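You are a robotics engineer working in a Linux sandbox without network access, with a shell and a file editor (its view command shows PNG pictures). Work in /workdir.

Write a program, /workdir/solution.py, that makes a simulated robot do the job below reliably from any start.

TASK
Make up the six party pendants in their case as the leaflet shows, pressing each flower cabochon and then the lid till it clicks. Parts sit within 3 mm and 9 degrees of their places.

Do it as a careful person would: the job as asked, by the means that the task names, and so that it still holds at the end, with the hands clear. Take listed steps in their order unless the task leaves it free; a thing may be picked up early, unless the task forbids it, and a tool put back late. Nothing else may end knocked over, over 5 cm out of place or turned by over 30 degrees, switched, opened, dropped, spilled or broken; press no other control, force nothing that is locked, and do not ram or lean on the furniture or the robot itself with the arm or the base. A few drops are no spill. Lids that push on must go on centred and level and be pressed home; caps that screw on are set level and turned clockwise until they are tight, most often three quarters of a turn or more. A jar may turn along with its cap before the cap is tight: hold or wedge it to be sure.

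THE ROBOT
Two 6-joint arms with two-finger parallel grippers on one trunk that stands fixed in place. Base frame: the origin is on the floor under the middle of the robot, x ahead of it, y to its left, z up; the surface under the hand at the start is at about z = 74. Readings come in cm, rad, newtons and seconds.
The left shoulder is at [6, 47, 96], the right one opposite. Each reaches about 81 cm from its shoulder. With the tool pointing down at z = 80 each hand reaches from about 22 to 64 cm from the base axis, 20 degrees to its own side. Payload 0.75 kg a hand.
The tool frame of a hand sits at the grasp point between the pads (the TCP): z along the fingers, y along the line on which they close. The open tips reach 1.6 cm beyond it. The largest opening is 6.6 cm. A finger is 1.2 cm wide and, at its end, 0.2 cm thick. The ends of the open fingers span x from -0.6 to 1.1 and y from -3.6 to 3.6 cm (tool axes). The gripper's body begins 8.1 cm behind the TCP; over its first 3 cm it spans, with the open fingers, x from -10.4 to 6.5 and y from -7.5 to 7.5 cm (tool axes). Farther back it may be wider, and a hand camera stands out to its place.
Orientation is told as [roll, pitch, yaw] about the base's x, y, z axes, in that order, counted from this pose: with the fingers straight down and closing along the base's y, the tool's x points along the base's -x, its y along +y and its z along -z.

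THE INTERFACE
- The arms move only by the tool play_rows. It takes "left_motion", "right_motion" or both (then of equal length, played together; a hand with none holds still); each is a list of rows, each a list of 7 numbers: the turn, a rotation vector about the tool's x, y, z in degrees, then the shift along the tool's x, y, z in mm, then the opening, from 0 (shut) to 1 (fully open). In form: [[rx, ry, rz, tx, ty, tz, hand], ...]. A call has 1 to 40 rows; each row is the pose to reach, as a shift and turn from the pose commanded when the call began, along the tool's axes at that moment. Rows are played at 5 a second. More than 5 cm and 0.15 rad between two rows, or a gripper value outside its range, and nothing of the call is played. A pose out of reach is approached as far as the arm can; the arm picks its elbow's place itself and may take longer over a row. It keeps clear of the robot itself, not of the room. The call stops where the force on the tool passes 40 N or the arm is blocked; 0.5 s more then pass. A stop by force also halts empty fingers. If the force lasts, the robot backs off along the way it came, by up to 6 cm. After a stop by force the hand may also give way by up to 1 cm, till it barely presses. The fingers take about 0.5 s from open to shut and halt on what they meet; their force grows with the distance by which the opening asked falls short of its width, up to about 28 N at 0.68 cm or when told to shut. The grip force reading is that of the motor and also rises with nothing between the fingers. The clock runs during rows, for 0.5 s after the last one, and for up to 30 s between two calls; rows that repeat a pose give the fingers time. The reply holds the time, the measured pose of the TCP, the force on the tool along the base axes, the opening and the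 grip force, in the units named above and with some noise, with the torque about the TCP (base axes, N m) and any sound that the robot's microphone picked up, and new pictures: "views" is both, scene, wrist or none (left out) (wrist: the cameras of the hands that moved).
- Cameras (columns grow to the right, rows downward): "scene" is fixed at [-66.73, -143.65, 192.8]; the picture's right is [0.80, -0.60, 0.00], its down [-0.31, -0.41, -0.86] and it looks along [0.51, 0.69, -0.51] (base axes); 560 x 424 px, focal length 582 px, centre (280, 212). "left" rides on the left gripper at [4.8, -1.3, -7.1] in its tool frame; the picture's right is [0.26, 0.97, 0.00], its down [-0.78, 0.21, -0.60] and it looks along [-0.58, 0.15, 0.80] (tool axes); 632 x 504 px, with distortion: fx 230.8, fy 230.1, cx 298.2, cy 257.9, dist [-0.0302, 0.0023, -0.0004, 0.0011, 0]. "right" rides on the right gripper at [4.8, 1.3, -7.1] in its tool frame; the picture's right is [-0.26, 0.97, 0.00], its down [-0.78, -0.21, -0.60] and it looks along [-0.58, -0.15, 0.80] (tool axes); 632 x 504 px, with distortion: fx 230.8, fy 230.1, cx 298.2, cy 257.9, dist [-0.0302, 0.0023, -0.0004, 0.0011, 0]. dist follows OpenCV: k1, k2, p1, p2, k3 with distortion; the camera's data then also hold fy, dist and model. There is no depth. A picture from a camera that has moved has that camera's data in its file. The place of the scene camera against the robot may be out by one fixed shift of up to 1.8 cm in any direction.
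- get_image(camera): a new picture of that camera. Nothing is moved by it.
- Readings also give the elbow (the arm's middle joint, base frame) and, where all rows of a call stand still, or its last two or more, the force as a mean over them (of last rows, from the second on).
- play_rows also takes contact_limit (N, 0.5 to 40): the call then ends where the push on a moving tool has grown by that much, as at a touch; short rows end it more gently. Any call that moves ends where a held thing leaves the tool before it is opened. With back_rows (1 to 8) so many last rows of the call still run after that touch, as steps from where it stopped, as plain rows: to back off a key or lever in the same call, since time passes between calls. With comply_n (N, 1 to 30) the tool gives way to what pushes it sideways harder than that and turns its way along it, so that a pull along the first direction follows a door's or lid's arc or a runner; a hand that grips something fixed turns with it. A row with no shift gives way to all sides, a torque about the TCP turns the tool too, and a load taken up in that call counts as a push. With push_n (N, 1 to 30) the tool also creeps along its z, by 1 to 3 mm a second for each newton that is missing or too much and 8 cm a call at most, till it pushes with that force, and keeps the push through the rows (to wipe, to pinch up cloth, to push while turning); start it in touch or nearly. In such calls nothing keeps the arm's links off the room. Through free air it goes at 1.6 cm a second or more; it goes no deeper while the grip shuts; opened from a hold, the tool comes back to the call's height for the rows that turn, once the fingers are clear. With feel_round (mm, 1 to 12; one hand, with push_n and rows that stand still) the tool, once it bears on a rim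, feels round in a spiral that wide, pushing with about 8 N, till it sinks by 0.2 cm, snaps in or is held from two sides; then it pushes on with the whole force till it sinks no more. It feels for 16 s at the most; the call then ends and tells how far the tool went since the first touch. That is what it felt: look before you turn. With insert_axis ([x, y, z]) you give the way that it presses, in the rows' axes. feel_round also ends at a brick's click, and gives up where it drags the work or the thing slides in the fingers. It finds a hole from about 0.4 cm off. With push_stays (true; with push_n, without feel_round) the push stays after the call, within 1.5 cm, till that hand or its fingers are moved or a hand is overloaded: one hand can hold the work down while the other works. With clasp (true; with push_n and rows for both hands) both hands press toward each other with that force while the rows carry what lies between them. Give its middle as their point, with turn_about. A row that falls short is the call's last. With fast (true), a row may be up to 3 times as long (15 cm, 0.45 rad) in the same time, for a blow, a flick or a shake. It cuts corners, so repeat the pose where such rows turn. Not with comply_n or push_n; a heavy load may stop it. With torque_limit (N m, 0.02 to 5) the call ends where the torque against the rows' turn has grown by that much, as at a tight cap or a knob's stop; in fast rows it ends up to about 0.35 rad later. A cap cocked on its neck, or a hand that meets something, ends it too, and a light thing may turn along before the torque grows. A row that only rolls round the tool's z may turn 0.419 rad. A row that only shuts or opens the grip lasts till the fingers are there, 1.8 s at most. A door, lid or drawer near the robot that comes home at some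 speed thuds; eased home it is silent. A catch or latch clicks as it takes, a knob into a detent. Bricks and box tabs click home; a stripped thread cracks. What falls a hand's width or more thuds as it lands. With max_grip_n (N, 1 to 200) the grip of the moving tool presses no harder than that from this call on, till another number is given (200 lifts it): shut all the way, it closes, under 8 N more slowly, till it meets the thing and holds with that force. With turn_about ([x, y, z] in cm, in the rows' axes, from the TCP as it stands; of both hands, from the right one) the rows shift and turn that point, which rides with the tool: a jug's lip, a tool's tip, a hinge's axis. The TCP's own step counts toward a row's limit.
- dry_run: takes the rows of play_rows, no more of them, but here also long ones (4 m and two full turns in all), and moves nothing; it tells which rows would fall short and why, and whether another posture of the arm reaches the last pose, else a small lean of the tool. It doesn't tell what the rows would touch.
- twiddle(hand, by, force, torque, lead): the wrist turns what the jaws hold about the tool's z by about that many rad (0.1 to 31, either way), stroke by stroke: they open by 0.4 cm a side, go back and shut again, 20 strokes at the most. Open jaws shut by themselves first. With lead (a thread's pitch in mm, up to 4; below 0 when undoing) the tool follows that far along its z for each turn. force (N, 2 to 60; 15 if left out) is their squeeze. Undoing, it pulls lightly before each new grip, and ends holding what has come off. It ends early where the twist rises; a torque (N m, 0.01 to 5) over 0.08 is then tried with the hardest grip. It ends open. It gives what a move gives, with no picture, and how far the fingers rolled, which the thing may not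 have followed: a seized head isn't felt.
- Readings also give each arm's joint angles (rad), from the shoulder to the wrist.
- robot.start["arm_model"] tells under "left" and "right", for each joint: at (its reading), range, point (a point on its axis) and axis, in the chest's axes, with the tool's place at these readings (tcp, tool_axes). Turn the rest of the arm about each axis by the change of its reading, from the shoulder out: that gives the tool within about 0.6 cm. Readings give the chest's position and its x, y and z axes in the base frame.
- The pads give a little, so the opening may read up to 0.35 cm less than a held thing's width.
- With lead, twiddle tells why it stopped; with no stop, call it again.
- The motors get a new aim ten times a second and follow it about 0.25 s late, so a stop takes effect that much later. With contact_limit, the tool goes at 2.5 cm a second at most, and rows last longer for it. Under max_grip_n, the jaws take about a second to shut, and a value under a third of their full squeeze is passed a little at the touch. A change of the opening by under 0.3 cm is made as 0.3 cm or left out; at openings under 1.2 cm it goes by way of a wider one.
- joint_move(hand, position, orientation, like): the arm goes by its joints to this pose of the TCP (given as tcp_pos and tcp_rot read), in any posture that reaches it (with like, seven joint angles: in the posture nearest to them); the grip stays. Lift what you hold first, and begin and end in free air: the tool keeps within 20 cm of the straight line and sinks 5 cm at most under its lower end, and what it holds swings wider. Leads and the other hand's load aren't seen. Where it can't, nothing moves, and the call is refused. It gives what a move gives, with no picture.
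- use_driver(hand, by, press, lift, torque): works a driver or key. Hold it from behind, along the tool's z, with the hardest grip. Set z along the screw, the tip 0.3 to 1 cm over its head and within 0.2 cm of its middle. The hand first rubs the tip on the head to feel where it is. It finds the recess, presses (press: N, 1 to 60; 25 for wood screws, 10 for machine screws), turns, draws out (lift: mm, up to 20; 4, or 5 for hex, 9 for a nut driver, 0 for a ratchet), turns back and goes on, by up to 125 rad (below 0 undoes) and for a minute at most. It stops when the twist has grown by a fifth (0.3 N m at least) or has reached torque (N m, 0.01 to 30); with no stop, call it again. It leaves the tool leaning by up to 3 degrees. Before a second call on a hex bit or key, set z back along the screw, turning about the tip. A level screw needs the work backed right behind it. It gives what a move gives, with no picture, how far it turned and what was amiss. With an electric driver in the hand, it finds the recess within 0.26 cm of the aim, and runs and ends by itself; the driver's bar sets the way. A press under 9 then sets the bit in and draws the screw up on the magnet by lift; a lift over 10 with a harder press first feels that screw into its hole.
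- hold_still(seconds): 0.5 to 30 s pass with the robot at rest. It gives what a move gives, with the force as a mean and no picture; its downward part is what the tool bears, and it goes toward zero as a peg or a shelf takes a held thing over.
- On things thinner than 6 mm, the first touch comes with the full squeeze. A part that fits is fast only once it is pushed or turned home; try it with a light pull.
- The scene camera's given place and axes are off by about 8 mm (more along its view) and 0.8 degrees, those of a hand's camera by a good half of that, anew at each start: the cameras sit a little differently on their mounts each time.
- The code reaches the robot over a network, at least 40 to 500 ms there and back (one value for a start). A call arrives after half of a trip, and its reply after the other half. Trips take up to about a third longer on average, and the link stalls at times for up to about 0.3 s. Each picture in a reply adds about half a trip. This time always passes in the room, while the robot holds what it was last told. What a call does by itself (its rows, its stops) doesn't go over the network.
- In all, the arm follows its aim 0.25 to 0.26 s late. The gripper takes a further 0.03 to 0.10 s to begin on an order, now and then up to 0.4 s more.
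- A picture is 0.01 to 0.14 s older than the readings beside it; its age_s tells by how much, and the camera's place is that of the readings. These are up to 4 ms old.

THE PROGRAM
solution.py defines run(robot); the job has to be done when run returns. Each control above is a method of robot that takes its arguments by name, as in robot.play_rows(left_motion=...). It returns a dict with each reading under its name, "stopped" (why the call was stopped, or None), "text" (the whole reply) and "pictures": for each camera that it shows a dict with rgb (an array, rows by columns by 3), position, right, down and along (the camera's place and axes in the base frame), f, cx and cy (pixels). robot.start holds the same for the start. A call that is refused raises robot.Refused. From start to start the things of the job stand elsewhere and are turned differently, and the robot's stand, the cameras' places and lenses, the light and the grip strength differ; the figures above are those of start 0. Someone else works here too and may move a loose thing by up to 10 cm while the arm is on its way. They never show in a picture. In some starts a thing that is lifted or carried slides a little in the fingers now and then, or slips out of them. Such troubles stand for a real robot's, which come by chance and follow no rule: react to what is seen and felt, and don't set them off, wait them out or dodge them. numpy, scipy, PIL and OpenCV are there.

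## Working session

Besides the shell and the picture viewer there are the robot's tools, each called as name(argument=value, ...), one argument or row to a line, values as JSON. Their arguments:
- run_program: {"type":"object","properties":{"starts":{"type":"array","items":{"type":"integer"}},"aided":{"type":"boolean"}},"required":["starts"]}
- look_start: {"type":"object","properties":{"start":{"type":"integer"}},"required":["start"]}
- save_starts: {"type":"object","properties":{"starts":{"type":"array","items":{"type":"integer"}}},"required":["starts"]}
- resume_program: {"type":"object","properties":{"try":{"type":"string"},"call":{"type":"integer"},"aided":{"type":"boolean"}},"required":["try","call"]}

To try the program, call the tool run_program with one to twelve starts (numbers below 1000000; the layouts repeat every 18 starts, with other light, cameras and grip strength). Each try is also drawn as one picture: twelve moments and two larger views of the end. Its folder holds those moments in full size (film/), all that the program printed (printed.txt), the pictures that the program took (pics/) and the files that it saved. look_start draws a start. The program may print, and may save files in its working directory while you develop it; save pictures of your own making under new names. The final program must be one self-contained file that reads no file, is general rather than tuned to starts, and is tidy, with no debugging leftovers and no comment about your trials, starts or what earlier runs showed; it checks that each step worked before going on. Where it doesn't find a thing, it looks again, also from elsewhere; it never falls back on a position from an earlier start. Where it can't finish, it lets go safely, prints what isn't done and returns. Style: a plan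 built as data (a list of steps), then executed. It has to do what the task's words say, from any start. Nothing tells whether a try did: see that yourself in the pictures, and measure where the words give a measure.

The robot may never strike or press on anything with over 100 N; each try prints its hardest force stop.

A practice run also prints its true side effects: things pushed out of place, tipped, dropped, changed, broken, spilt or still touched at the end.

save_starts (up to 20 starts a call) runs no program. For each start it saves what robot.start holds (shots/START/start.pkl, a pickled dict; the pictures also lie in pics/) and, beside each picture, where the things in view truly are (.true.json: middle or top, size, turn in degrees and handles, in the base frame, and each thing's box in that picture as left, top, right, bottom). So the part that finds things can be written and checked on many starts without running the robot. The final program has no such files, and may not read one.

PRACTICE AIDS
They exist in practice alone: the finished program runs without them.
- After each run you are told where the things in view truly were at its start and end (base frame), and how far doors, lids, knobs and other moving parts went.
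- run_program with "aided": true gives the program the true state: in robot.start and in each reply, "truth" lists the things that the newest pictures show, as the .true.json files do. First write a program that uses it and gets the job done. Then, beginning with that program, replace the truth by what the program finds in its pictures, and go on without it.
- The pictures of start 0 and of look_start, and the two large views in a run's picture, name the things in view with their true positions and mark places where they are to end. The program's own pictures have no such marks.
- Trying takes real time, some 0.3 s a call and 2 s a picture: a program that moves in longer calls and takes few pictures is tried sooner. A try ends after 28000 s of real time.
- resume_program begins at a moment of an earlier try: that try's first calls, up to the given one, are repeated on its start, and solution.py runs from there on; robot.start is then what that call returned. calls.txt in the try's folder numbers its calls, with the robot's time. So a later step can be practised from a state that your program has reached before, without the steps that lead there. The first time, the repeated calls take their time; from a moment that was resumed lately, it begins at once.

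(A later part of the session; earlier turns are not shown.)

View /tmp/o.png

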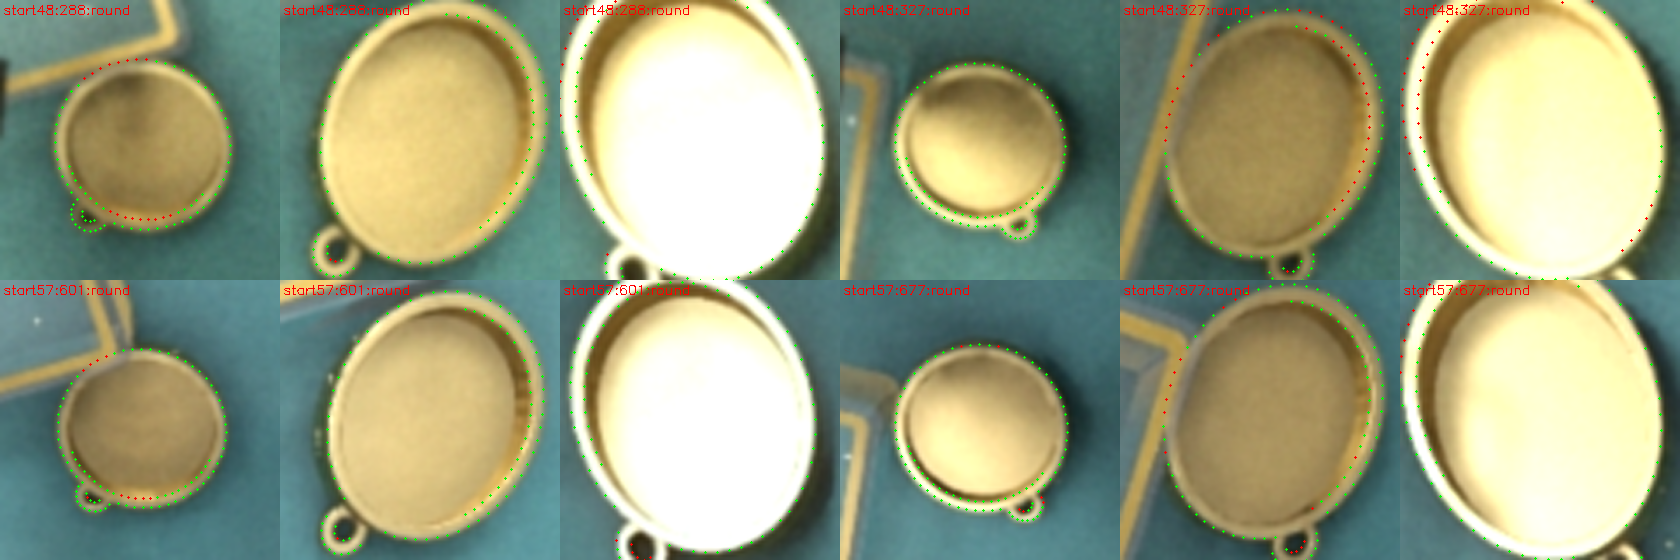

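```bash
cd /workdir && ls src dev runs | head -150 && wc -l src/* && cat dev/build.sh && cat src/a_geometry.py src/b_shapes.py
```

```text
dev:
G.pkl
__pycache__
base.py
build.sh
calib_data.pkl
cam.py
data.py
ed.py
f1.py
f2.py
f3.py
f4.py
f5.py
g1.py
g2.py
geo.py
harness.py
k1.py
k2.py
k3.py
k4.py
k5.py
k6.py
k7.py
k8.py
k9.py
kin.py
lay.py
ld.py
lib.py
mont.py
o.sh
p1.py
p2.py
p3.py
p4.py
p5.py
p6.py
p7.py
p8.py
p9.py
plot.py
q1.py
q2.py
q3.py
r1.py
r2.py
r3.py
r4.py
r5.py
r6.py
r7.py
r8.py
rig.py
s.sh
sd.py
sv.py
t1.py
t2.py
t3.py
t4.py
t5.py
v1.py
v2.py
v3.py
v4.py
v5.py

runs:
003_start1
004_start0
004_start2
005_start2
005_start6
006_start6
007_start6
008_start2
009_start2
010_start2
011_start2
012_start2
013_start2
014_start14
014_start16
015_start10
015_start11
015_start15
015_start26
015_start32
015_start4
016_start2
017_start0
017_start2
017_start5
018_start0
018_start10
018_start14
018_start16
018_start5
019_start10
019_start14
019_start16
019_start8
020_start16
021_start3
021_start6
022_start19
022_start22
022_start23
022_start25
022_start27
022_start28
022_start29
022_start30
022_start31
022_start33
022_start34
022_start35
023_start37
023_start40
023_start41
023_start43
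023_start45
023_start46
023_start52
024_start48
024_start53
024_start57
024_start58

src:
a_geometry.py
b_shapes.py
c_vision.py
d_arm.py
e_parts.py
f_plan.py
g_scene.py
h_job.py
  161 src/a_geometry.py
   90 src/b_shapes.py
  274 src/c_vision.py
  307 src/d_arm.py
  329 src/e_parts.py
  119 src/f_plan.py
  184 src/g_scene.py
  271 src/h_job.py
 1735 total
#!/bin/bash
cd /workdir; cat src/[a-y]_*.py > dev/lib.py; (cat dev/lib.py dev/harness.py; echo "FAULTS={$1};FLIPS=[$2]") > solution.py; python3 -c "import solution"
"""Make up six party pendants in their case and close it.

Lengths are in cm, angles in rad.  The world frame sits on the middle of the project board's
top, x away from the robot.  A hand's frame has the tool's axes and sits between the fingertips.
"""
from collections import namedtuple
from contextlib import suppress
from functools import cached_property

import cv2
import numpy as np
from scipy.spatial.transform import Rotation


class Trouble(Exception):
    """A step did not work, and may be tried again."""


class DeadEnd(Exception):
    """A step cannot be done."""


# ---------------------------------------------------------------- poses

DOWN = np.diag([-1., 1., -1.])


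def turn(axis, angle):
    """Rotation matrices about the x, y or z axis (0, 1, 2)."""
    i, j = (axis + 1) % 3, (axis + 2) % 3
    R = np.zeros(np.shape(angle) + (3, 3))
    R[..., axis, axis] = 1
    R[..., i, i] = R[..., j, j] = np.cos(angle)
    R[..., j, i] = np.sin(angle)
    R[..., i, j] = -np.sin(angle)
    return R


def pose(R=np.eye(3), p=(0, 0, 0)):
    T = np.zeros(np.broadcast_shapes(np.shape(R)[:-2], np.shape(p)[:-1]) + (4, 4))
    T[..., :3, :3], T[..., :3, 3], T[..., 3, 3] = R, p, 1
    return T


def flat(x, y, yaw=0., z=0.):
    return pose(turn(2, yaw), np.stack(np.broadcast_arrays(x, y, z), -1))


def planar(x):
    return flat(x[..., 0], x[..., 1], x[..., 2])


def downward(x, y, z, yaw=0., pitch=0.):
    """A hand pose with the fingers down; a pitch raises the camera's side."""
    return pose(turn(2, yaw) @ DOWN @ turn(1, pitch), (x, y, z))


def raised(T, height):
    return pose(p=(0, 0, height)) @ T


def inv(T):
    return np.linalg.inv(T)


def apply(T, points):
    return points @ np.swapaxes(T[..., :3, :3], -1, -2) + T[..., None, :3, 3]


def rotation(vector):
    return Rotation.from_rotvec(vector).as_matrix()


def rotvec(T):
    return Rotation.from_matrix(T[:3, :3]).as_rotvec()


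def nudge(x):
    """The pose of a small shift x[:3] and turn x[3:6]."""
    return pose(rotation(x[..., 3:6]), x[..., :3])


def difference(A, B):
    """Shift and turn that lead from A to B, along A's axes."""
    D = inv(A) @ B
    return np.r_[D[:3, 3], rotvec(D)]


def distance(A, B):
    return np.linalg.norm(A[:2, 3] - B[:2, 3])


def yaw_of(T):
    return np.arctan2(T[1, 0] - T[0, 1], T[0, 0] + T[1, 1])


def tilt_of(T):
    return np.arccos(np.clip(T[2, 2], -1, 1))


def unit(v):
    return v / (np.linalg.norm(v, axis=-1, keepdims=True) + 1e-12)


def grid(*axes):
    return np.stack(np.meshgrid(*axes, indexing='ij'), -1).reshape(-1, len(axes))


def at_height(points, z):
    return np.c_[points, np.broadcast_to(z, len(points))]


def jacobian(function, x):
    y = function(x)
    return y, np.stack([(function(x + 1e-5 * e) - y) / 1e-5 for e in np.eye(len(x))], -1)


# ---------------------------------------------------------------- the arm's links

UPPER_ARM, FOREARM, WRIST, ELBOW_BEND = 30.585, 30., 20., .19595
TIPS = pose(p=(.2, 0, 1.6))
JOINT_STOPS = np.array([[-3.04, -1.8, .3, -3.04, -1.8, -3.04], [3.04, 1.21, 3.09, 3.04, 2.19, 3.04]])


def forward(q):
    """The TCP's pose, seen from the shoulder, at the joint angles q."""
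    upper = turn(2, q[0]) @ turn(1, q[1] + ELBOW_BEND)
    fore = turn(2, q[0]) @ turn(1, q[1] + q[2])
    R = fore @ turn(2, q[3]) @ turn(1, q[4]) @ turn(2, q[5])
    return pose(R, upper[:, 2] * UPPER_ARM + fore[:, 2] * FOREARM + R[:, 2] * WRIST)


def backward(T):
    """Joint angles for TCP poses; one out of reach is approached with the elbow almost straight."""
    wrist = T[..., :3, 3] - T[..., :3, 2] * WRIST
    swing = np.arctan2(wrist[..., 1], wrist[..., 0])
    span = (wrist ** 2).sum(-1) - UPPER_ARM ** 2 - FOREARM ** 2
    bend = np.arccos(np.clip(span / (2 * UPPER_ARM * FOREARM), -1, .975))
    lean = (np.arctan2(np.hypot(wrist[..., 0], wrist[..., 1]), wrist[..., 2])
            - np.arctan2(FOREARM * np.sin(bend), UPPER_ARM + FOREARM * np.cos(bend)))
    M = turn(1, -lean - bend) @ turn(2, -swing) @ T[..., :3, :3]
    return np.stack([swing, lean - ELBOW_BEND, bend + ELBOW_BEND,
                     np.arctan2(M[..., 1, 2], M[..., 0, 2]),
                     np.arccos(np.clip(M[..., 2, 2], -1, 1)),
                     np.arctan2(M[..., 2, 1], -M[..., 2, 0])], -1)


def joint_room(q):
    """How far the joints are inside the range in which the arm works well."""
    low, high = np.array([[-2.9, -1.6, .55, -2.6, .3, -2.95], [2.9, 1.18, 2.95, 2.6, 2.1, 2.95]])
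    return np.minimum(q - low, high - q).min(-1)


def levers(q):
    """How much the arm's weight bears on each joint, as a share of the most that it can."""
    out = np.sin(q[1] + ELBOW_BEND), np.sin(q[1] + q[2])
    hand = (turn(1, q[1] + q[2]) @ turn(2, q[3]) @ turn(1, q[4]))
    return np.array([0, .5 * out[0] + .4 * out[1] + .1 * hand[0, 2], .8 * out[1] + .2 * hand[0, 2],
                     out[1] * hand[1, 2], -hand[2, 0], 0])


# ---------------------------------------------------------------- the things' shapes

TABLE, TABLE_EDGE = -1.1, -18.7
BOARD_HALF, BOARD_BORDER = np.array([15.04, 34.1]), .42
CASE_HALF, INSERT_HALF = np.array([2.95, 17.5]), np.array([2.593, 17.14])
CASE_RIM, INSERT_TOP, RECESS_FLOOR, SETTING_FLOOR = .667, 1.386, .871, .33
RECESS_MARGIN, RECESS_PITCH, RECESS_SHIFT = .343, 5.6, -.292
NOTCH_RADIUS, LOOP_AHEAD = .491, .46
ANGLES = np.radians(np.arange(360) + .5)


def directions(angles):
    return np.stack([np.cos(angles), np.sin(angles)], -1)


def around(discs):
    """The outline round some discs (x, y, radius), as a function of its normal."""
    discs = np.array(discs, float)

    def outline(normals):
        chosen = discs[np.argmax(normals @ discs[:, :2].T + discs[:, 2], -1)]
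        return chosen[..., :2] + normals * chosen[..., 2:]
    return outline


def ellipse(*half):
    return lambda normals: unit(normals * half) * half


def rectangle(half, radius):
    return around([(*(sign * (half - radius)), radius) for sign in grid((1, -1), (1, -1))])


def beyond(points, half):
    """How far points lie outside a rectangle about the origin."""
    return (abs(points[..., :2]) - half).max(-1)


def trace(outline, margin, count):
    """Evenly spaced points on an outline grown by a margin, and their normals."""
    normals = directions(np.r_[ANGLES, ANGLES[0]])
    both = np.c_[outline(normals) + normals * margin, normals]
    length = np.r_[0, np.cumsum(np.linalg.norm(np.diff(both[:, :2], axis=0), axis=1))]
    marks = (np.arange(count) + .5) * length[-1] / count
    both = np.stack([np.interp(marks, length, column) for column in both.T], -1)
    return both[:, :2], unit(both[:, 2:])


class Shape:
    """A pendant's form: its cabochon's outline and colour, and its recess.  x points to the loop."""

    def __init__(self, name, slot, outline, symmetry, colour, rgb):
        self.name, self.outline, self.symmetry = name, outline, symmetry
        self.colour, self.rgb = colour, np.array(rgb, float)
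        ends = outline(directions(np.array([0, np.pi])))[:, 0]
        self.loop = np.array([ends[0] + LOOP_AHEAD, 0])
        self.recess = flat(RECESS_SHIFT - ends.mean(), (2.5 - slot) * RECESS_PITCH, z=RECESS_FLOOR)


def polygon(corners, radius, rounding):
    return around([(*(radius * d), rounding) for d in directions(np.arange(corners) * 2 * np.pi / corners)])


SHAPES = [
    Shape('round', 0, around([(0, 0, 1.354)]), 24, 'red', (200, 45, 45)),
    Shape('square', 1, rectangle(np.array([1.258, 1.258]), .449), 4, 'yellow', (205, 165, 35)),
    Shape('teardrop', 2, around([(-.338, 0, 1.183), (1.267, 0, .254)]), 1, 'blue', (55, 110, 185)),
    Shape('hexagon', 3, polygon(6, 1.145, .305), 6, 'pink', (205, 115, 145)),
    Shape('oval', 4, ellipse(1.52, 1.124), 2, 'purple', (130, 65, 165)),
    Shape('triangle', 5, polygon(3, 1.315, .426), 3, 'green', (70, 145, 70)),
]

# A finger, in the hand's frame with y counted outward from its pad: the corners along its
# silhouette, and two convex pieces that cover it.
FINGER_LINES = np.array([[(-2.07, .452, -4.6), (-.417, 0, 0)], [(-.417, 0, 0), (.417, 0, 0)],
                         [(.545, .222, 0), (1.119, 1.389, -2.8)]])
FINGER_PIECES = [
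    np.array([(-.417, 0, 0), (.417, 0, 0), (.545, .222, 0), (-.417, .222, 0), (-2.07, .452, -4.6),
              (-2.07, 2.2, -4.6), (1.49, 2.14, -4.6), (1.49, .45, -4.6)]),
    np.array([(1.45, .4, -4.4), (1.45, 2.1, -4.4), (2.1, .4, -5.3), (2.1, 2.4, -5.3), (2.4, .4, -6.3),
              (2.4, 2.6, -6.3), (2.4, .5, -9), (2.4, 3.5, -9), (-2.9, .5, -6.8), (-2.07, .45, -4.6),
              (-2.9, 3, -6.8), (-1.5, .4, -9.5)])]
FULL_OPENING = 6.6


def on_fingers(points, opening):
    """Points of the one finger and of its mirror image, in the hand's frame."""
    return [(points + (0, opening / 2, 0)) * (1, side, 1) for side in (1, -1)]
```

```bash
cd /workdir && cat src/c_vision.py
```

```text
# ---------------------------------------------------------------- pictures and edges

BRIGHT, DARK = (1 / 3, 1 / 3, 1 / 3), (-1 / 3, -1 / 3, -1 / 3)
TEAL, GOLD, PALE = (-1., .5, .5), (.7, .15, -.85), (-.5, -.1, .6)

Tint = namedtuple('Tint', 'hue breadth glare')
BOARD_CHROMA = np.array([-.38, .045])
SURFACE_POINTS = grid(np.arange(-18., 24), np.arange(-44., 45))


def chroma(rgb):
    """Red and blue against green, whatever the brightness."""
    level = np.log(rgb + 8)
    return level[..., ::2] - level[..., 1:2]


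def sample(image, uv):
    """The image's values at the pixel places uv."""
    places = uv.reshape(-1, 2).astype(np.float32)
    rows = np.resize(places, (len(places) // 1024 + 1, 1024, 2))
    values = cv2.remap(image, rows, None, cv2.INTER_LINEAR, borderMode=cv2.BORDER_REPLICATE)
    return values.reshape(-1, *image.shape[2:])[:len(places)].reshape(uv.shape[:-1] + image.shape[2:])


class View:
    """A hand camera's picture, its pose in the world, and which of its pixels are not hidden."""

    def __init__(self, picture):
        self.rgb = cv2.GaussianBlur(picture['rgb'].astype(np.float32), (0, 0), .6)
        self.focal = np.array([picture['f'], picture.get('fy', picture['f'])])
        self.centre = np.array([picture['cx'], picture['cy']])
        self.lens = picture.get('dist', [0] * 5)
        self.pose = np.eye(4)
        self.clear = np.zeros(self.rgb.shape[:2], np.uint8)
        self.clear[4:-4, 4:-4] = 1
        self.layers = {}

    @cached_property
    def colours(self):
        """Each pixel's hue, and from 0 to 1 how vivid and how pale it is beside the board's teal."""
        on_board = beyond(SURFACE_POINTS, BOARD_HALF) < 0
        uv = self.project(at_height(SURFACE_POINTS, np.where(on_board, 0, TABLE)))
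        casts = (chroma(sample(self.rgb, uv)) - on_board[:, None] * BOARD_CHROMA)[self.shows(uv)]
        c = chroma(self.rgb) - (np.median(casts, 0) if len(casts) else 0)
        teal = np.clip(c @ BOARD_CHROMA / (BOARD_CHROMA @ BOARD_CHROMA), 0, 1.5)
        vivid = np.clip((np.linalg.norm(c - teal[..., None] * BOARD_CHROMA, axis=-1) - .08) / .17, 0, 1)
        return np.float32([np.arctan2(c[..., 1], c[..., 0]), vivid, (1 - vivid) * np.clip(1.2 - 1.6 * teal, 0, 1)])

    @cached_property
    def detail(self):
        """From 0 to 1, how much each pixel differs from its neighbours."""
        slope = np.hypot(*(cv2.Sobel(self.rgb, -1, *order) / 8 for order in ((1, 0), (0, 1)))).max(-1)
        return np.clip(slope / (self.rgb.max(-1) + 60) / .03 - .4, 0, 1)

    def layer(self, mix, blur=0.):
        """One or several mixes of red, green and blue, or how much of a tint there is."""
        if (mix, blur) not in self.layers:
            if blur:
                image = cv2.GaussianBlur(self.layer(mix), (0, 0), blur)
            elif isinstance(mix, Tint):
                hue, vivid, pale = self.colours
                image = np.float32(vivid * np.exp((np.cos(hue - mix.hue) - 1) / mix.breadth ** 2) + mix.glare * pale)
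            else:
                image = self.rgb @ np.float32(mix).T
            self.layers[mix, blur] = image
        return self.layers[mix, blur]

    def pixels(self, points):
        """Where points in the camera's frame show."""
        depth = np.maximum(points[..., 2], .2 * np.hypot(points[..., 0], points[..., 1]) + 1e-6)
        x, y = points[..., 0] / depth, points[..., 1] / depth
        k1, k2, p1, p2, k3 = self.lens
        r = x * x + y * y
        gain = 1 + r * (k1 + r * (k2 + r * k3))
        return np.stack([x * gain + 2 * p1 * x * y + p2 * (r + 2 * x * x),
                         y * gain + p1 * (r + 2 * y * y) + 2 * p2 * x * y], -1) * self.focal + self.centre

    def project(self, points):
        return self.pixels(apply(inv(self.pose), points))

    def shows(self, uv):
        return sample(self.clear, uv) > 0

    def hide(self, points, margin=3):
        """Mark what the convex body round some points in the camera's frame covers."""
        hull = cv2.convexHull(np.round(self.pixels(points)).astype(np.int32))
        cv2.fillConvexPoly(self.clear, hull, 0)
        cv2.polylines(self.clear, [hull], True, 0, 2 * margin)

    def across(self, T, points, tangents):
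        """Pixel places of edge points, and the picture's direction from outside to inside."""
        uv = self.pixels(apply(T, points))
        along = unit(self.pixels(apply(T, points + .01 * tangents)) - uv)
        return uv, along[..., ::-1] * (1, -1)


def find_steps(image, uv, normal, reach):
    """The rising step nearest to each pixel place along its normal: how far off, and how steep."""
    marks = np.arange(-reach - 1, reach + 1.1, .5)
    line = uv[:, None] + normal[:, None] * marks[:, None]
    side = normal[:, None, ::-1] * (1, -1)
    profile = sum(sample(image, line + k * side) for k in (-1, 0, 1)) / 3
    slope = np.atleast_3d(profile[:, 2:] - profile[:, :-2]).max(2)
    before, at, after, marks = slope[:, :-2], slope[:, 1:-1], slope[:, 2:], marks[2:-2]
    peaks = np.where((at >= after) & (at > before), at, 0)
    k = np.argmax(np.minimum(peaks, 12) * np.exp(-.5 * (marks / reach) ** 2) + .02 * peaks, 1)
    pick = np.arange(len(k)), k
    bend = np.minimum(before[pick] - 2 * at[pick] + after[pick], -1e-6)
    return marks[k] + .25 * np.clip((before[pick] - after[pick]) / bend, -1, 1), peaks[pick]


def flat_edge(points, normals, z):
    """Level edge points whose normals point to the side where the layer is low."""
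    return at_height(points, z), at_height(normals[:, ::-1] * (-1, 1), 0)


def facing(eye, points, normals):
    return ((eye[:2] - points) * normals).sum(1) > 0


def fit(targets, covariance, reaches, start=0., noise=.7):
    """Fit unknowns x, at first 0 with the given covariance, so that edges lie on a picture's steps.

    A target is (view, edges, place): place(x) is the thing's pose in the camera's frame, and
    edges(eye) lists (layer, points, tangents) as seen from eye.  Returns x, its covariance, and
    for each target how many edge points were in view and how many of them were met.
    """
    x, prior = np.zeros(len(covariance)) + start, np.linalg.inv(covariance)
    for reach in reaches:
        matches, seen = [], []
        for view, edges, place in targets:
            T, found = place(x), [np.zeros((0, 7))]
            seen.append(0)
            for mix, points, tangents in edges(inv(T)[:3, 3]):
                uv, normal = view.across(T, points, tangents)
                shown = view.shows(uv)
                if shown.any():
                    off, steep = find_steps(view.layer(mix), uv[shown], normal[shown], reach)
                    rows = np.c_[points[shown], uv[shown] + normal[shown] * off[:, None], normal[shown]]
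                    found.append(rows[steep > 3])
                    seen[-1] += shown.sum()
            matches.append(np.vstack(found))

        def misses(x):
            return np.concatenate([((view.pixels(apply(place(x), m[:, :3])) - m[:, 3:5]) * m[:, 5:]).sum(1)
                                   for (view, _, place), m in zip(targets, matches)])
        r, J = jacobian(misses, x)
        step = np.zeros(len(x))
        for _ in range(4):
            weight = 1 / (1 + ((r + J @ step) / (.25 * reach)) ** 2) / max(noise, .3 * reach) ** 2
            information = J.T @ (J * weight[:, None]) + prior
            step = -np.linalg.solve(information, J.T @ (weight * r) + prior @ x)
        x = x + step
    hits = np.split(abs(misses(x)) < .7, np.cumsum([len(m) for m in matches])[:-1])
    return x, np.linalg.inv(information), np.array(seen), np.array([hit.sum() for hit in hits])


def contrast(targets, xs, width):
    """For many values of the unknowns: how well the edges lie on steps, within about width pixels."""
    total = np.zeros(len(xs))
    for view, edges, place in targets:
        poses = place(xs)
        for mix, points, tangents in edges(inv(poses[0])[:3, 3]):
            uv, normal = view.across(poses, points[::2], tangents[::2])
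            image = view.layer(mix, .5 * width)
            rise = sample(image, uv + width * normal) - sample(image, uv - width * normal)
            total += (np.tanh(np.atleast_3d(rise).max(2) / 25) * view.shows(uv)).sum(1)
    return total


def explore(targets, covariance, widths, count=600):
    """A first value for fit(), from ever narrower random draws."""
    random = np.random.default_rng(0)
    best = np.zeros((1, len(covariance)))
    spread = 1.3 * np.linalg.cholesky(covariance).T
    for width in widths:
        xs = np.vstack([best, best[random.integers(len(best), size=count)]
                        + random.normal(size=(count, len(covariance))) @ spread])
        best = xs[np.argsort(-contrast(targets, xs, width))[:6]]
        spread = spread * .45
    return best[0]


class Chart:
    """The work area from above, on a level plane."""
    CORNER, SIZE = np.array([-30., -50.]), np.array([60, 100])

    def __init__(self, z, scale):
        self.scale, self.shape = scale, tuple(self.SIZE * scale)
        self.points = at_height(self.place(grid(*map(np.arange, self.shape))), z)

    def place(self, cells):
        return self.CORNER + np.asarray(cells) / self.scale

    def draw(self, view):
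        """The view's colours on the plane, and where it shows them."""
        uv = view.project(self.points).reshape(*self.shape, 2)
        return sample(view.rgb, uv), view.shows(uv)


def spot(views, edges, z, blur, yaws, within=np.inf):
    """The level pose at which a large thing's edges match the views best, anywhere within a rectangle."""
    chart = Chart(z, 3)
    groups = edges(np.array([0, 0, 65.]))
    slopes = {mix: np.zeros((*chart.shape, 2), np.float32) for mix, _, _ in groups}
    for view in views:
        rgb, shown = chart.draw(view)
        shown = cv2.erode(shown.astype(np.uint8), np.ones((5, 5)))
        for mix in slopes:
            slopes[mix] += np.tanh(np.dstack(np.gradient(rgb @ np.float32(mix))) / 10) * shown[..., None]
    half = int(max(np.linalg.norm(points, axis=1).max() for _, points, _ in groups) * chart.scale) + 2
    slopes = {mix: np.pad(cv2.GaussianBlur(image, (0, 0), blur * chart.scale), ((half,) * 2, (half,) * 2, (0, 0)))
              for mix, image in slopes.items()}
    best = -np.inf, None
    for yaw in yaws:
        stencils = {mix: np.zeros((2 * half + 1, 2 * half + 1, 2), np.float32) for mix in slopes}
        for mix, points, tangents in groups:
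            cells = np.round(points @ turn(2, yaw).T * chart.scale).astype(int) + half
            stencils[mix][cells[:, 0], cells[:, 1]] += (tangents @ turn(2, yaw + np.pi / 2).T)[:, :2]
        score = sum(cv2.matchTemplate(slopes[mix], stencils[mix], cv2.TM_CCORR) for mix in slopes)
        score[beyond(chart.points, within).reshape(chart.shape) > 0] = -np.inf
        if score.max() > best[0]:
            best = score.max(), np.r_[chart.place(np.unravel_index(score.argmax(), score.shape)), yaw]
    return best[1]


def finger_edges(opening):
    shares = np.linspace(.08, .92, 12)[:, None]
    points = np.vstack([a + (b - a) * shares for a, b in FINGER_LINES])
    tangents = np.repeat(FINGER_LINES[:, 1] - FINGER_LINES[:, 0], len(shares), 0)
    both = np.vstack(on_fingers(points, opening)), np.vstack([-tangents, tangents * (1, -1, 1)])
    return lambda eye: [(DARK, *both)]


BOARD_OUTLINE = trace(rectangle(BOARD_HALF - BOARD_BORDER, .01), 0, 300)
INSERT_OUTLINE = trace(rectangle(INSERT_HALF, .2), 0, 200)


def board_edges(eye):
    points, normals = BOARD_OUTLINE
    sight = at_height(points, 0) - eye
    bleed = .0018 * np.linalg.norm(sight, axis=1, keepdims=True)
    return [(TEAL, *flat_edge(points - normals * bleed, normals, 0))]


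def recess_outline(shape):
    points, normals = trace(shape.outline, RECESS_MARGIN, 48)
    keep = (points[:, 0] < 0) | (abs(points[:, 1]) > .6)
    notch = directions(np.linspace(-1.3, 1.3, 7))
    points = np.vstack([points[keep], shape.loop + NOTCH_RADIUS * notch])
    return points + shape.recess[:2, 3], np.vstack([normals[keep], notch])


RECESS_OUTLINES = {shape: recess_outline(shape) for shape in SHAPES}


def case_edges(empty):
    """The dark insert's outline, and the light floors of the empty recesses."""
    def edges(eye):
        points, normals = INSERT_OUTLINE
        found = [(DARK, *flat_edge(points, normals, np.where(facing(eye, points, normals), CASE_RIM, INSERT_TOP)))]
        for points, normals in (RECESS_OUTLINES[shape] for shape in empty):
            heights = np.where(facing(eye, points, normals), INSERT_TOP, RECESS_FLOOR)
            found.append((BRIGHT, *flat_edge(points, normals, heights)))
        return found
    return edges


def content_edges(parts):
    """The edges of parts that sit in the case."""
    return lambda eye: [(mix, apply(part.seat, points), tangents @ part.seat[:3, :3].T) for part in parts
                        for mix, points, tangents in part.edges(apply(inv(part.seat), eye[None])[0])]
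```

```bash
cd /workdir && cat src/d_arm.py
```

```text
# ---------------------------------------------------------------- where everything is

# What sets a hand apart from its readings: each joint's offset, gain and sag, the pose of the
# arm's base, that of the hand on the wrist, and a small part that changes from place to place.
ARM_SPREAD = np.r_[.03, .025, .025, .05, .035, .08, [.008] * 6, 1e-6, [.01] * 4, 1e-6,
                   .6, .6, 1., .01, .01, .01, .15, .1, .15, [.008] * 3, [.025] * 3, [.001] * 3]
ARM_STATE = {'left': np.arange(36), 'right': np.arange(36, 72)}
BOARD_STATE, CASE_STATE = np.arange(72, 75), np.arange(75, 78)
TABLE_HEIGHT, WORK_AHEAD = 74., 46.


class Estimate:
    """A Kalman filter over both arms' errors, the board's pose before the robot and the case's on the board."""

    def __init__(self):
        self.state = np.zeros(78)
        self.state[BOARD_STATE] = WORK_AHEAD, 0, 0
        self.covariance = np.diag(np.r_[ARM_SPREAD, ARM_SPREAD, [2, 2, .06, .5, .5, .03]] ** 2)

    @property
    def board(self):
        return planar(self.state[BOARD_STATE])

    @property
    def case(self):
        return planar(self.state[CASE_STATE])

    def loosen(self, indices, spread):
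        self.covariance[indices, indices] += np.square(spread)

    def fade(self, indices, spread, kept):
        """Keep only a share of what is known about a passing error."""
        self.state[indices] *= kept
        self.covariance[indices] *= kept
        self.covariance[:, indices] *= kept
        self.loosen(indices, spread * np.sqrt(1 - kept ** 2))

    def update(self, J, x, covariance):
        """Take in a fitted value and covariance of the unknowns J @ state."""
        before = J @ self.covariance @ J.T
        gain = np.linalg.solve(before, J @ self.covariance).T
        self.state = self.state + gain @ x
        self.covariance = self.covariance - gain @ (before - covariance) @ gain.T
        self.covariance = (self.covariance + self.covariance.T) / 2


# ---------------------------------------------------------------- one arm

# The corners of the fingers, of the camera and of the gripper's body, in the hand's frame.
HAND_CORNERS = np.vstack([*on_fingers(FINGER_PIECES[0], 4.), grid((-10.6, 6.3), (-7.5, 7.5), (-9.7, -13.)),
                          grid((3.5, 6.3), (-3., 3.), (-8.,))])
SIDES = {'left': 1, 'right': -1}
CRUISE, STRAIGHT_ELBOW = 4., .38
STAND_FRONT, LEAFLET_FRONT = 18., 24.
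ATTITUDES = np.array([downward(0, 0, 0, yaw, pitch)[:3, :3]
                      for yaw, pitch in grid(np.radians(np.arange(0, 360, 15)), np.linspace(-.7, .7, 15))])
JOINT_SETS = grid(*[(False, True)] * 6)[1:]
STIFFNESS = np.array([4300, 26500, 22700, 1040, 3700, 1040])
JOINT_SCATTER = np.array([.001, .003, .003, .003, .003, .003])
FAR_OFF = np.array([2.5, 2.5, 3, .25, .25, .25])


class Arm:
    """Moves one hand by its true pose in the world, against its joints' friction."""

    def __init__(self, robot, side, estimate):
        self.robot, self.side, self.sign, self.estimate = robot, side, SIDES[side], estimate
        self.indices = np.r_[ARM_STATE[side], BOARD_STATE]
        start = robot.start
        self.shoulder = pose(p=np.add(start['chest position'], start['arm_model'][side]['point'][1]))
        self.base = raised(self.shoulder, TABLE - TABLE_HEIGHT)
        self.read(start)
        picture = start['pictures'][side]
        axes = Rotation.from_matrix(np.transpose([picture[k] for k in ('right', 'down', 'along')]))
        self.mount = inv(self.shoulder @ forward(self.q) @ TIPS) @ pose(axes.as_matrix(), picture['position'])
        self.command, self.grip = self.q, FULL_OPENING
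        self.way = np.zeros(6, int)
        self.learnt = np.zeros((2, 6))
        self.last_look, self.looks = self.q, 0
        self.load = self.held = self.source = None
        self.clicks = 0

    def call(self, control, **arguments):
        try:
            self.read(getattr(self.robot, control)(**arguments))
        except self.robot.Refused as refusal:
            raise Trouble(f'the {self.side} arm refused a move ({refusal})') from None
        self.clicks += any(sound in str(self.reply.get('heard')) for sound in ('snap', 'click'))

    def read(self, reply):
        R = Rotation.from_euler('xyz', reply[self.side + '_tcp_rot']).as_matrix() @ DOWN
        self.q = backward(inv(self.shoulder) @ pose(R, reply[self.side + '_tcp_pos']))
        self.opening = reply[self.side + '_gripper_width']
        self.reply = reply

    def errors(self):
        return self.estimate.state[self.indices]

    def root(self, e):
        return inv(planar(e[36:])) @ self.base @ nudge(e[18:24])

    def hand(self, q=None, errors=None):
        """The hand's true pose at the joint readings q."""
        q, e = self.q if q is None else q, self.errors() if errors is None else errors
        return self.root(e) @ forward(q + self.bending(q, e)) @ TIPS @ nudge(e[24:30] + e[30:36])

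    @staticmethod
    def bending(q, e):
        return e[:6] + e[6:12] * (q - (0, .5, 1.4, 0, 1.2, 0)) + e[12:18] * (levers(q) - (0, .8, .8, 0, 0, 0))

    def rough_joints(self, T):
        e = self.errors()
        return backward(inv(self.root(e)) @ T @ inv(TIPS @ nudge(e[24:30] + e[30:36]))) - e[:6]

    def joints(self, T):
        """The joint readings at which the hand is truly at T."""
        q, e = self.rough_joints(T), self.errors()
        return q + e[:6] - self.bending(q, e)

    def lag(self, q, way):
        """How far friction and weight keep each joint from its command, moving up (0) or down (1) in angle."""
        load = levers(q)
        usual = np.array([(-.002, .007, -.003, -.001, -.003, -.004),
                          (.002, .01 + .04 * load[1], .012, .002, .004, .004)])
        return (usual + self.learnt)[way, np.arange(6)]

    def play(self, commands, grip=None, rest=1, **options):
        """Play joint commands, with as many rows between them as the limits of a row ask for."""
        self.grip = self.grip if grip is None else grip
        commands, queue = np.clip(commands, *JOINT_STOPS), []
        for a, b in zip([self.command, *commands], commands):
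            step = difference(forward(a), forward(b))
            count = int(max(np.linalg.norm(step[:3]) / 4, np.linalg.norm(step[3:]) / .12, abs(b - a).max() / .15)) + 1
            queue += [a + (b - a) * (k + 1) / count for k in range(count)]
        queue += queue[-1:] * rest
        for first in range(0, len(queue), 20):
            part = queue[first:first + 20]
            steps = [difference(forward(self.command), forward(q)) for q in part]
            rows = [[*np.degrees(s[3:]), *(10 * s[:3]), self.grip / FULL_OPENING] for s in steps]
            self.call('play_rows', **{self.side + '_motion': np.array(rows).tolist()}, **options)
            self.command = part[-1]
            if self.reply['stopped'] or 'out of reach' in self.reply['text']:
                self.command = self.q
                raise Trouble(f'the {self.side} arm was held up ({self.reply["stopped"] or "out of reach"})')

    def follow(self, path, moving=None, **options):
        """Go through joint readings, leading each joint by its lag."""
        commands, before = [], self.q
        moving = np.ones(6, bool) if moving is None else moving
        for q in path:
            self.way = np.where(moving & (abs(q - before) > 5e-4), q < before, self.way)
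            commands.append(np.where(moving, q - self.lag(q, self.way), self.command))
            before = q
        self.play(commands, **options)
        self.learnt[self.way, np.arange(6)] += .4 * np.clip(self.q - path[-1], -.01, .01) * moving
        self.learnt = np.clip(self.learnt, -.018, .018)

    def anchor(self, T):
        """Go to T by the joints, which also makes the commanded pose known."""
        q = np.clip(self.joints(T), *JOINT_STOPS)
        tcp = self.shoulder @ forward(q)
        self.call('joint_move', hand=self.side, position=tcp[:3, 3].tolist(),
                  orientation=Rotation.from_matrix(tcp[:3, :3] @ DOWN).as_euler('xyz').tolist(),
                  like=list(self.reply[self.side + '_joint angles']))
        self.command = q

    def back_off(self):
        """Rise from whatever the hand touches."""
        if self.hand()[2, 3] < 2 * CRUISE:
            self.play([self.joints(raised(self.hand(), 4.))])
        self.anchor(raised(self.hand(), 1.))

    def line(self, A, B):
        """Joint readings along the straight way between two hand poses."""
        step = difference(A, B)
        count = int(max(np.linalg.norm(step[:3]) / 2.5, np.linalg.norm(step[3:]) / .1)) + 1
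        return [self.joints(A @ nudge(step * (k + 1) / count)) for k in range(count)]

    def glide(self, T, **options):
        self.follow(self.line(self.hand(), T), **options)

    def travel(self, T, **options):
        """Rise clear of everything, swing over and come down to T."""
        def clear(T):
            return raised(T, max(0, CRUISE - apply(T, HAND_CORNERS)[:, 2].min()))
        here = self.hand()
        a, b = self.joints(clear(here)), self.joints(clear(T))
        count = int(max(distance(here, T) / 3.2, abs(b - a).max() / .1)) + 1
        path = [self.joints(clear(self.hand(a + (b - a) * (k + 1) / count))) for k in range(count)]
        rise = self.line(here, clear(here)) if clear(here)[2, 3] > here[2, 3] else []
        sink = self.line(clear(T), T) if clear(T)[2, 3] > T[2, 3] else []
        self.follow(rise + path + sink, **options)

    def correction(self, miss, J):
        """The joints to move, and their steps: few joints, since each one that moves adds its own scatter."""
        def cost(moving, step):
            straightens = step[2] < min(STRAIGHT_ELBOW - self.q[2], 0)
            return sum(np.sum(v ** 2) for v in (J @ step + miss, J * moving * JOINT_SCATTER, step / .1, 1e3 * straightens))
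        ways = [(moving, np.linalg.lstsq(J * moving, -miss, rcond=None)[0]) for moving in JOINT_SETS]
        return min(ways, key=lambda way: cost(*way))

    def settle(self, goal, tolerance, held=np.eye(4), tries=14):
        """Correct the joints until a frame held in the hand is within a tolerance along and about goal's axes."""
        learnt = self.learnt.copy()
        for attempt in range(tries + 1):
            miss, J = jacobian(lambda q: difference(goal, self.hand(q) @ held) / tolerance, self.q)
            if np.linalg.norm(miss) < 1 + 2 * (attempt / tries) ** 3:
                return
            if attempt == tries or (abs(miss * tolerance) > FAR_OFF).any():
                break
            moving, step = self.correction(miss, J)
            self.follow([self.q + step], moving, rest=0)
        self.learnt = learnt
        raise Trouble(f'the {self.side} hand did not get to its place')

    def room(self, T):
        """How far the joints are inside their ranges at hand poses; below 0 also near the stand or the leaflet."""
        corners = apply(T, HAND_CORNERS)
        x, z = corners[..., 0], corners[..., 2]
        free = np.minimum(x + self.estimate.state[BOARD_STATE][0] - STAND_FRONT + np.maximum(z - 14, 0),
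                          LEAFLET_FRONT + .35 * z - x).min(-1)
        return np.minimum(joint_room(self.rough_joints(T)), free)

    def aim(self, point, away, offsets=((0, 0),), other_hand=None):
        """A cost and the best hand poses for seeing a point from above, from some distance and with offsets."""
        sight = self.mount[:3, :3] @ unit(np.array([0, -.45, 1]))
        extra, R = np.repeat([0, 4, 9], len(ATTITUDES)), np.tile(ATTITUDES, (3, 1, 1))
        seen = self.mount[:3, 3] + (away + extra[:, None]) * sight
        poses = np.array([pose(R, point - np.einsum('kij,kj->ki', R, seen + (x, y, 0))) for x, y in offsets])
        room, swing = self.room(poses).min(0), abs(self.rough_joints(poses[0]) - self.q).max(1)
        corners = apply(poses, HAND_CORNERS)
        low = corners[..., 2].min((0, 2)) < CRUISE - .5
        cost = np.arccos(-(R @ sight)[:, 2]) + .1 * extra + .08 * swing - np.minimum(room, .25) + 9 * (low | (room < 0))
        if other_hand is not None:
            taken = (self.sign * apply(other_hand, HAND_CORNERS)[:, 1]).max() + 5
            cost += np.maximum(taken - (self.sign * corners[..., 1]).min((0, 2)), 0)
        return cost.min(), poses[:, cost.argmin()]

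    def push(self, T, force):
        """Bear down at T with about that many newtons, by bending the soft joints."""
        q = self.joints(T)
        rise = jacobian(lambda q: self.hand(q)[2:3, 3], q)[1][0]
        sag = self.lag(q, (rise > 0).astype(int)) * (np.arange(6) == 1)
        self.play([q - sag - rise * force / STIFFNESS], rest=2)

    def set_grip(self, opening, **options):
        self.play([self.command], grip=opening, rest=1, **options)

    def picture(self):
        self.play([self.command], rest=0, views='wrist')
        return self.reply['pictures'][self.side]

    def view(self):
        view = View(self.picture())
        view.pose = self.hand() @ self.mount
        view.clear[430:] = 0
        for piece in FINGER_PIECES:
            for points in on_fingers(piece, self.opening):
                view.hide(apply(inv(self.mount), points))
        return view

    def find_mount(self, shots):
        """Fit the camera's place on the hand to pictures of the fingers at several openings."""
        def place(x):
            return inv(self.mount @ nudge(x))
        targets = [(View(picture), finger_edges(opening), place) for picture, opening in shots]
        covariance = np.diag([.5] * 3 + [.007] * 3) ** 2
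        start = explore(targets, covariance, (10, 7, 5, 3))
        x, _, seen, met = fit(targets, covariance, (8, 6, 4, 3, 2, 2), start, noise=.3)
        if met.sum() < .7 * seen.sum():
            return False
        self.mount = self.mount @ nudge(x)
        return True

    def register(self, view, case_edges, content_edges):
        """Refine the estimate by the board's and the case's edges in a view.

        Tells whether the case was met where expected, or None if too little of it shows.
        """
        estimate = self.estimate
        estimate.fade(self.indices[30:36], ARM_SPREAD[30:], np.exp(-np.linalg.norm(self.q - self.last_look) / .25 - .05))
        estimate.loosen(self.indices[:30], ARM_SPREAD[:30] * (.3 * .5 ** self.looks + .002))
        estimate.loosen(CASE_STATE, (.01, .01, .0005))
        self.last_look, self.looks = self.q, self.looks + 1
        camera, case = self.hand() @ self.mount, estimate.state[CASE_STATE]
        J = np.zeros((9, 78))
        J[:6, self.indices] = jacobian(lambda e: difference(camera, self.hand(errors=e) @ self.mount), self.errors())[1]
        J[6:, CASE_STATE] = np.eye(3)
        targets = [(view, board_edges, lambda x: inv(camera @ nudge(x)))]
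        targets += [(view, edges, lambda x: inv(camera @ nudge(x)) @ planar(case + x[..., 6:]))
                    for edges in (case_edges, content_edges)]
        for attempt in range(3):
            covariance = J @ estimate.covariance @ J.T
            shift, swing = np.diag(covariance)[[0, 1, 2, 6, 7]].sum(), np.diag(covariance)[3:6].sum()
            unsure = attempt == 1 or np.sqrt(swing + shift / camera[2, 3] ** 2) > .025
            used = targets[:1] if attempt == 2 else targets
            start = explore(used, covariance, (12, 8, 5, 3)) if unsure else 0.
            x, after, seen, met = fit(used, covariance, (8, 6, 4, 3, 2, 2)[0 if unsure else 2:], start)
            if attempt == 2 or seen[1] < 40 or met[1] > .6 * seen[1]:
                break
            estimate.loosen(CASE_STATE, (.4, .4, .02))
        self.info = unsure, attempt, seen, met
        estimate.update(J, x, after)
        view.pose = self.hand() @ self.mount
        return False if attempt == 2 else None if seen[1] < 40 else True
```

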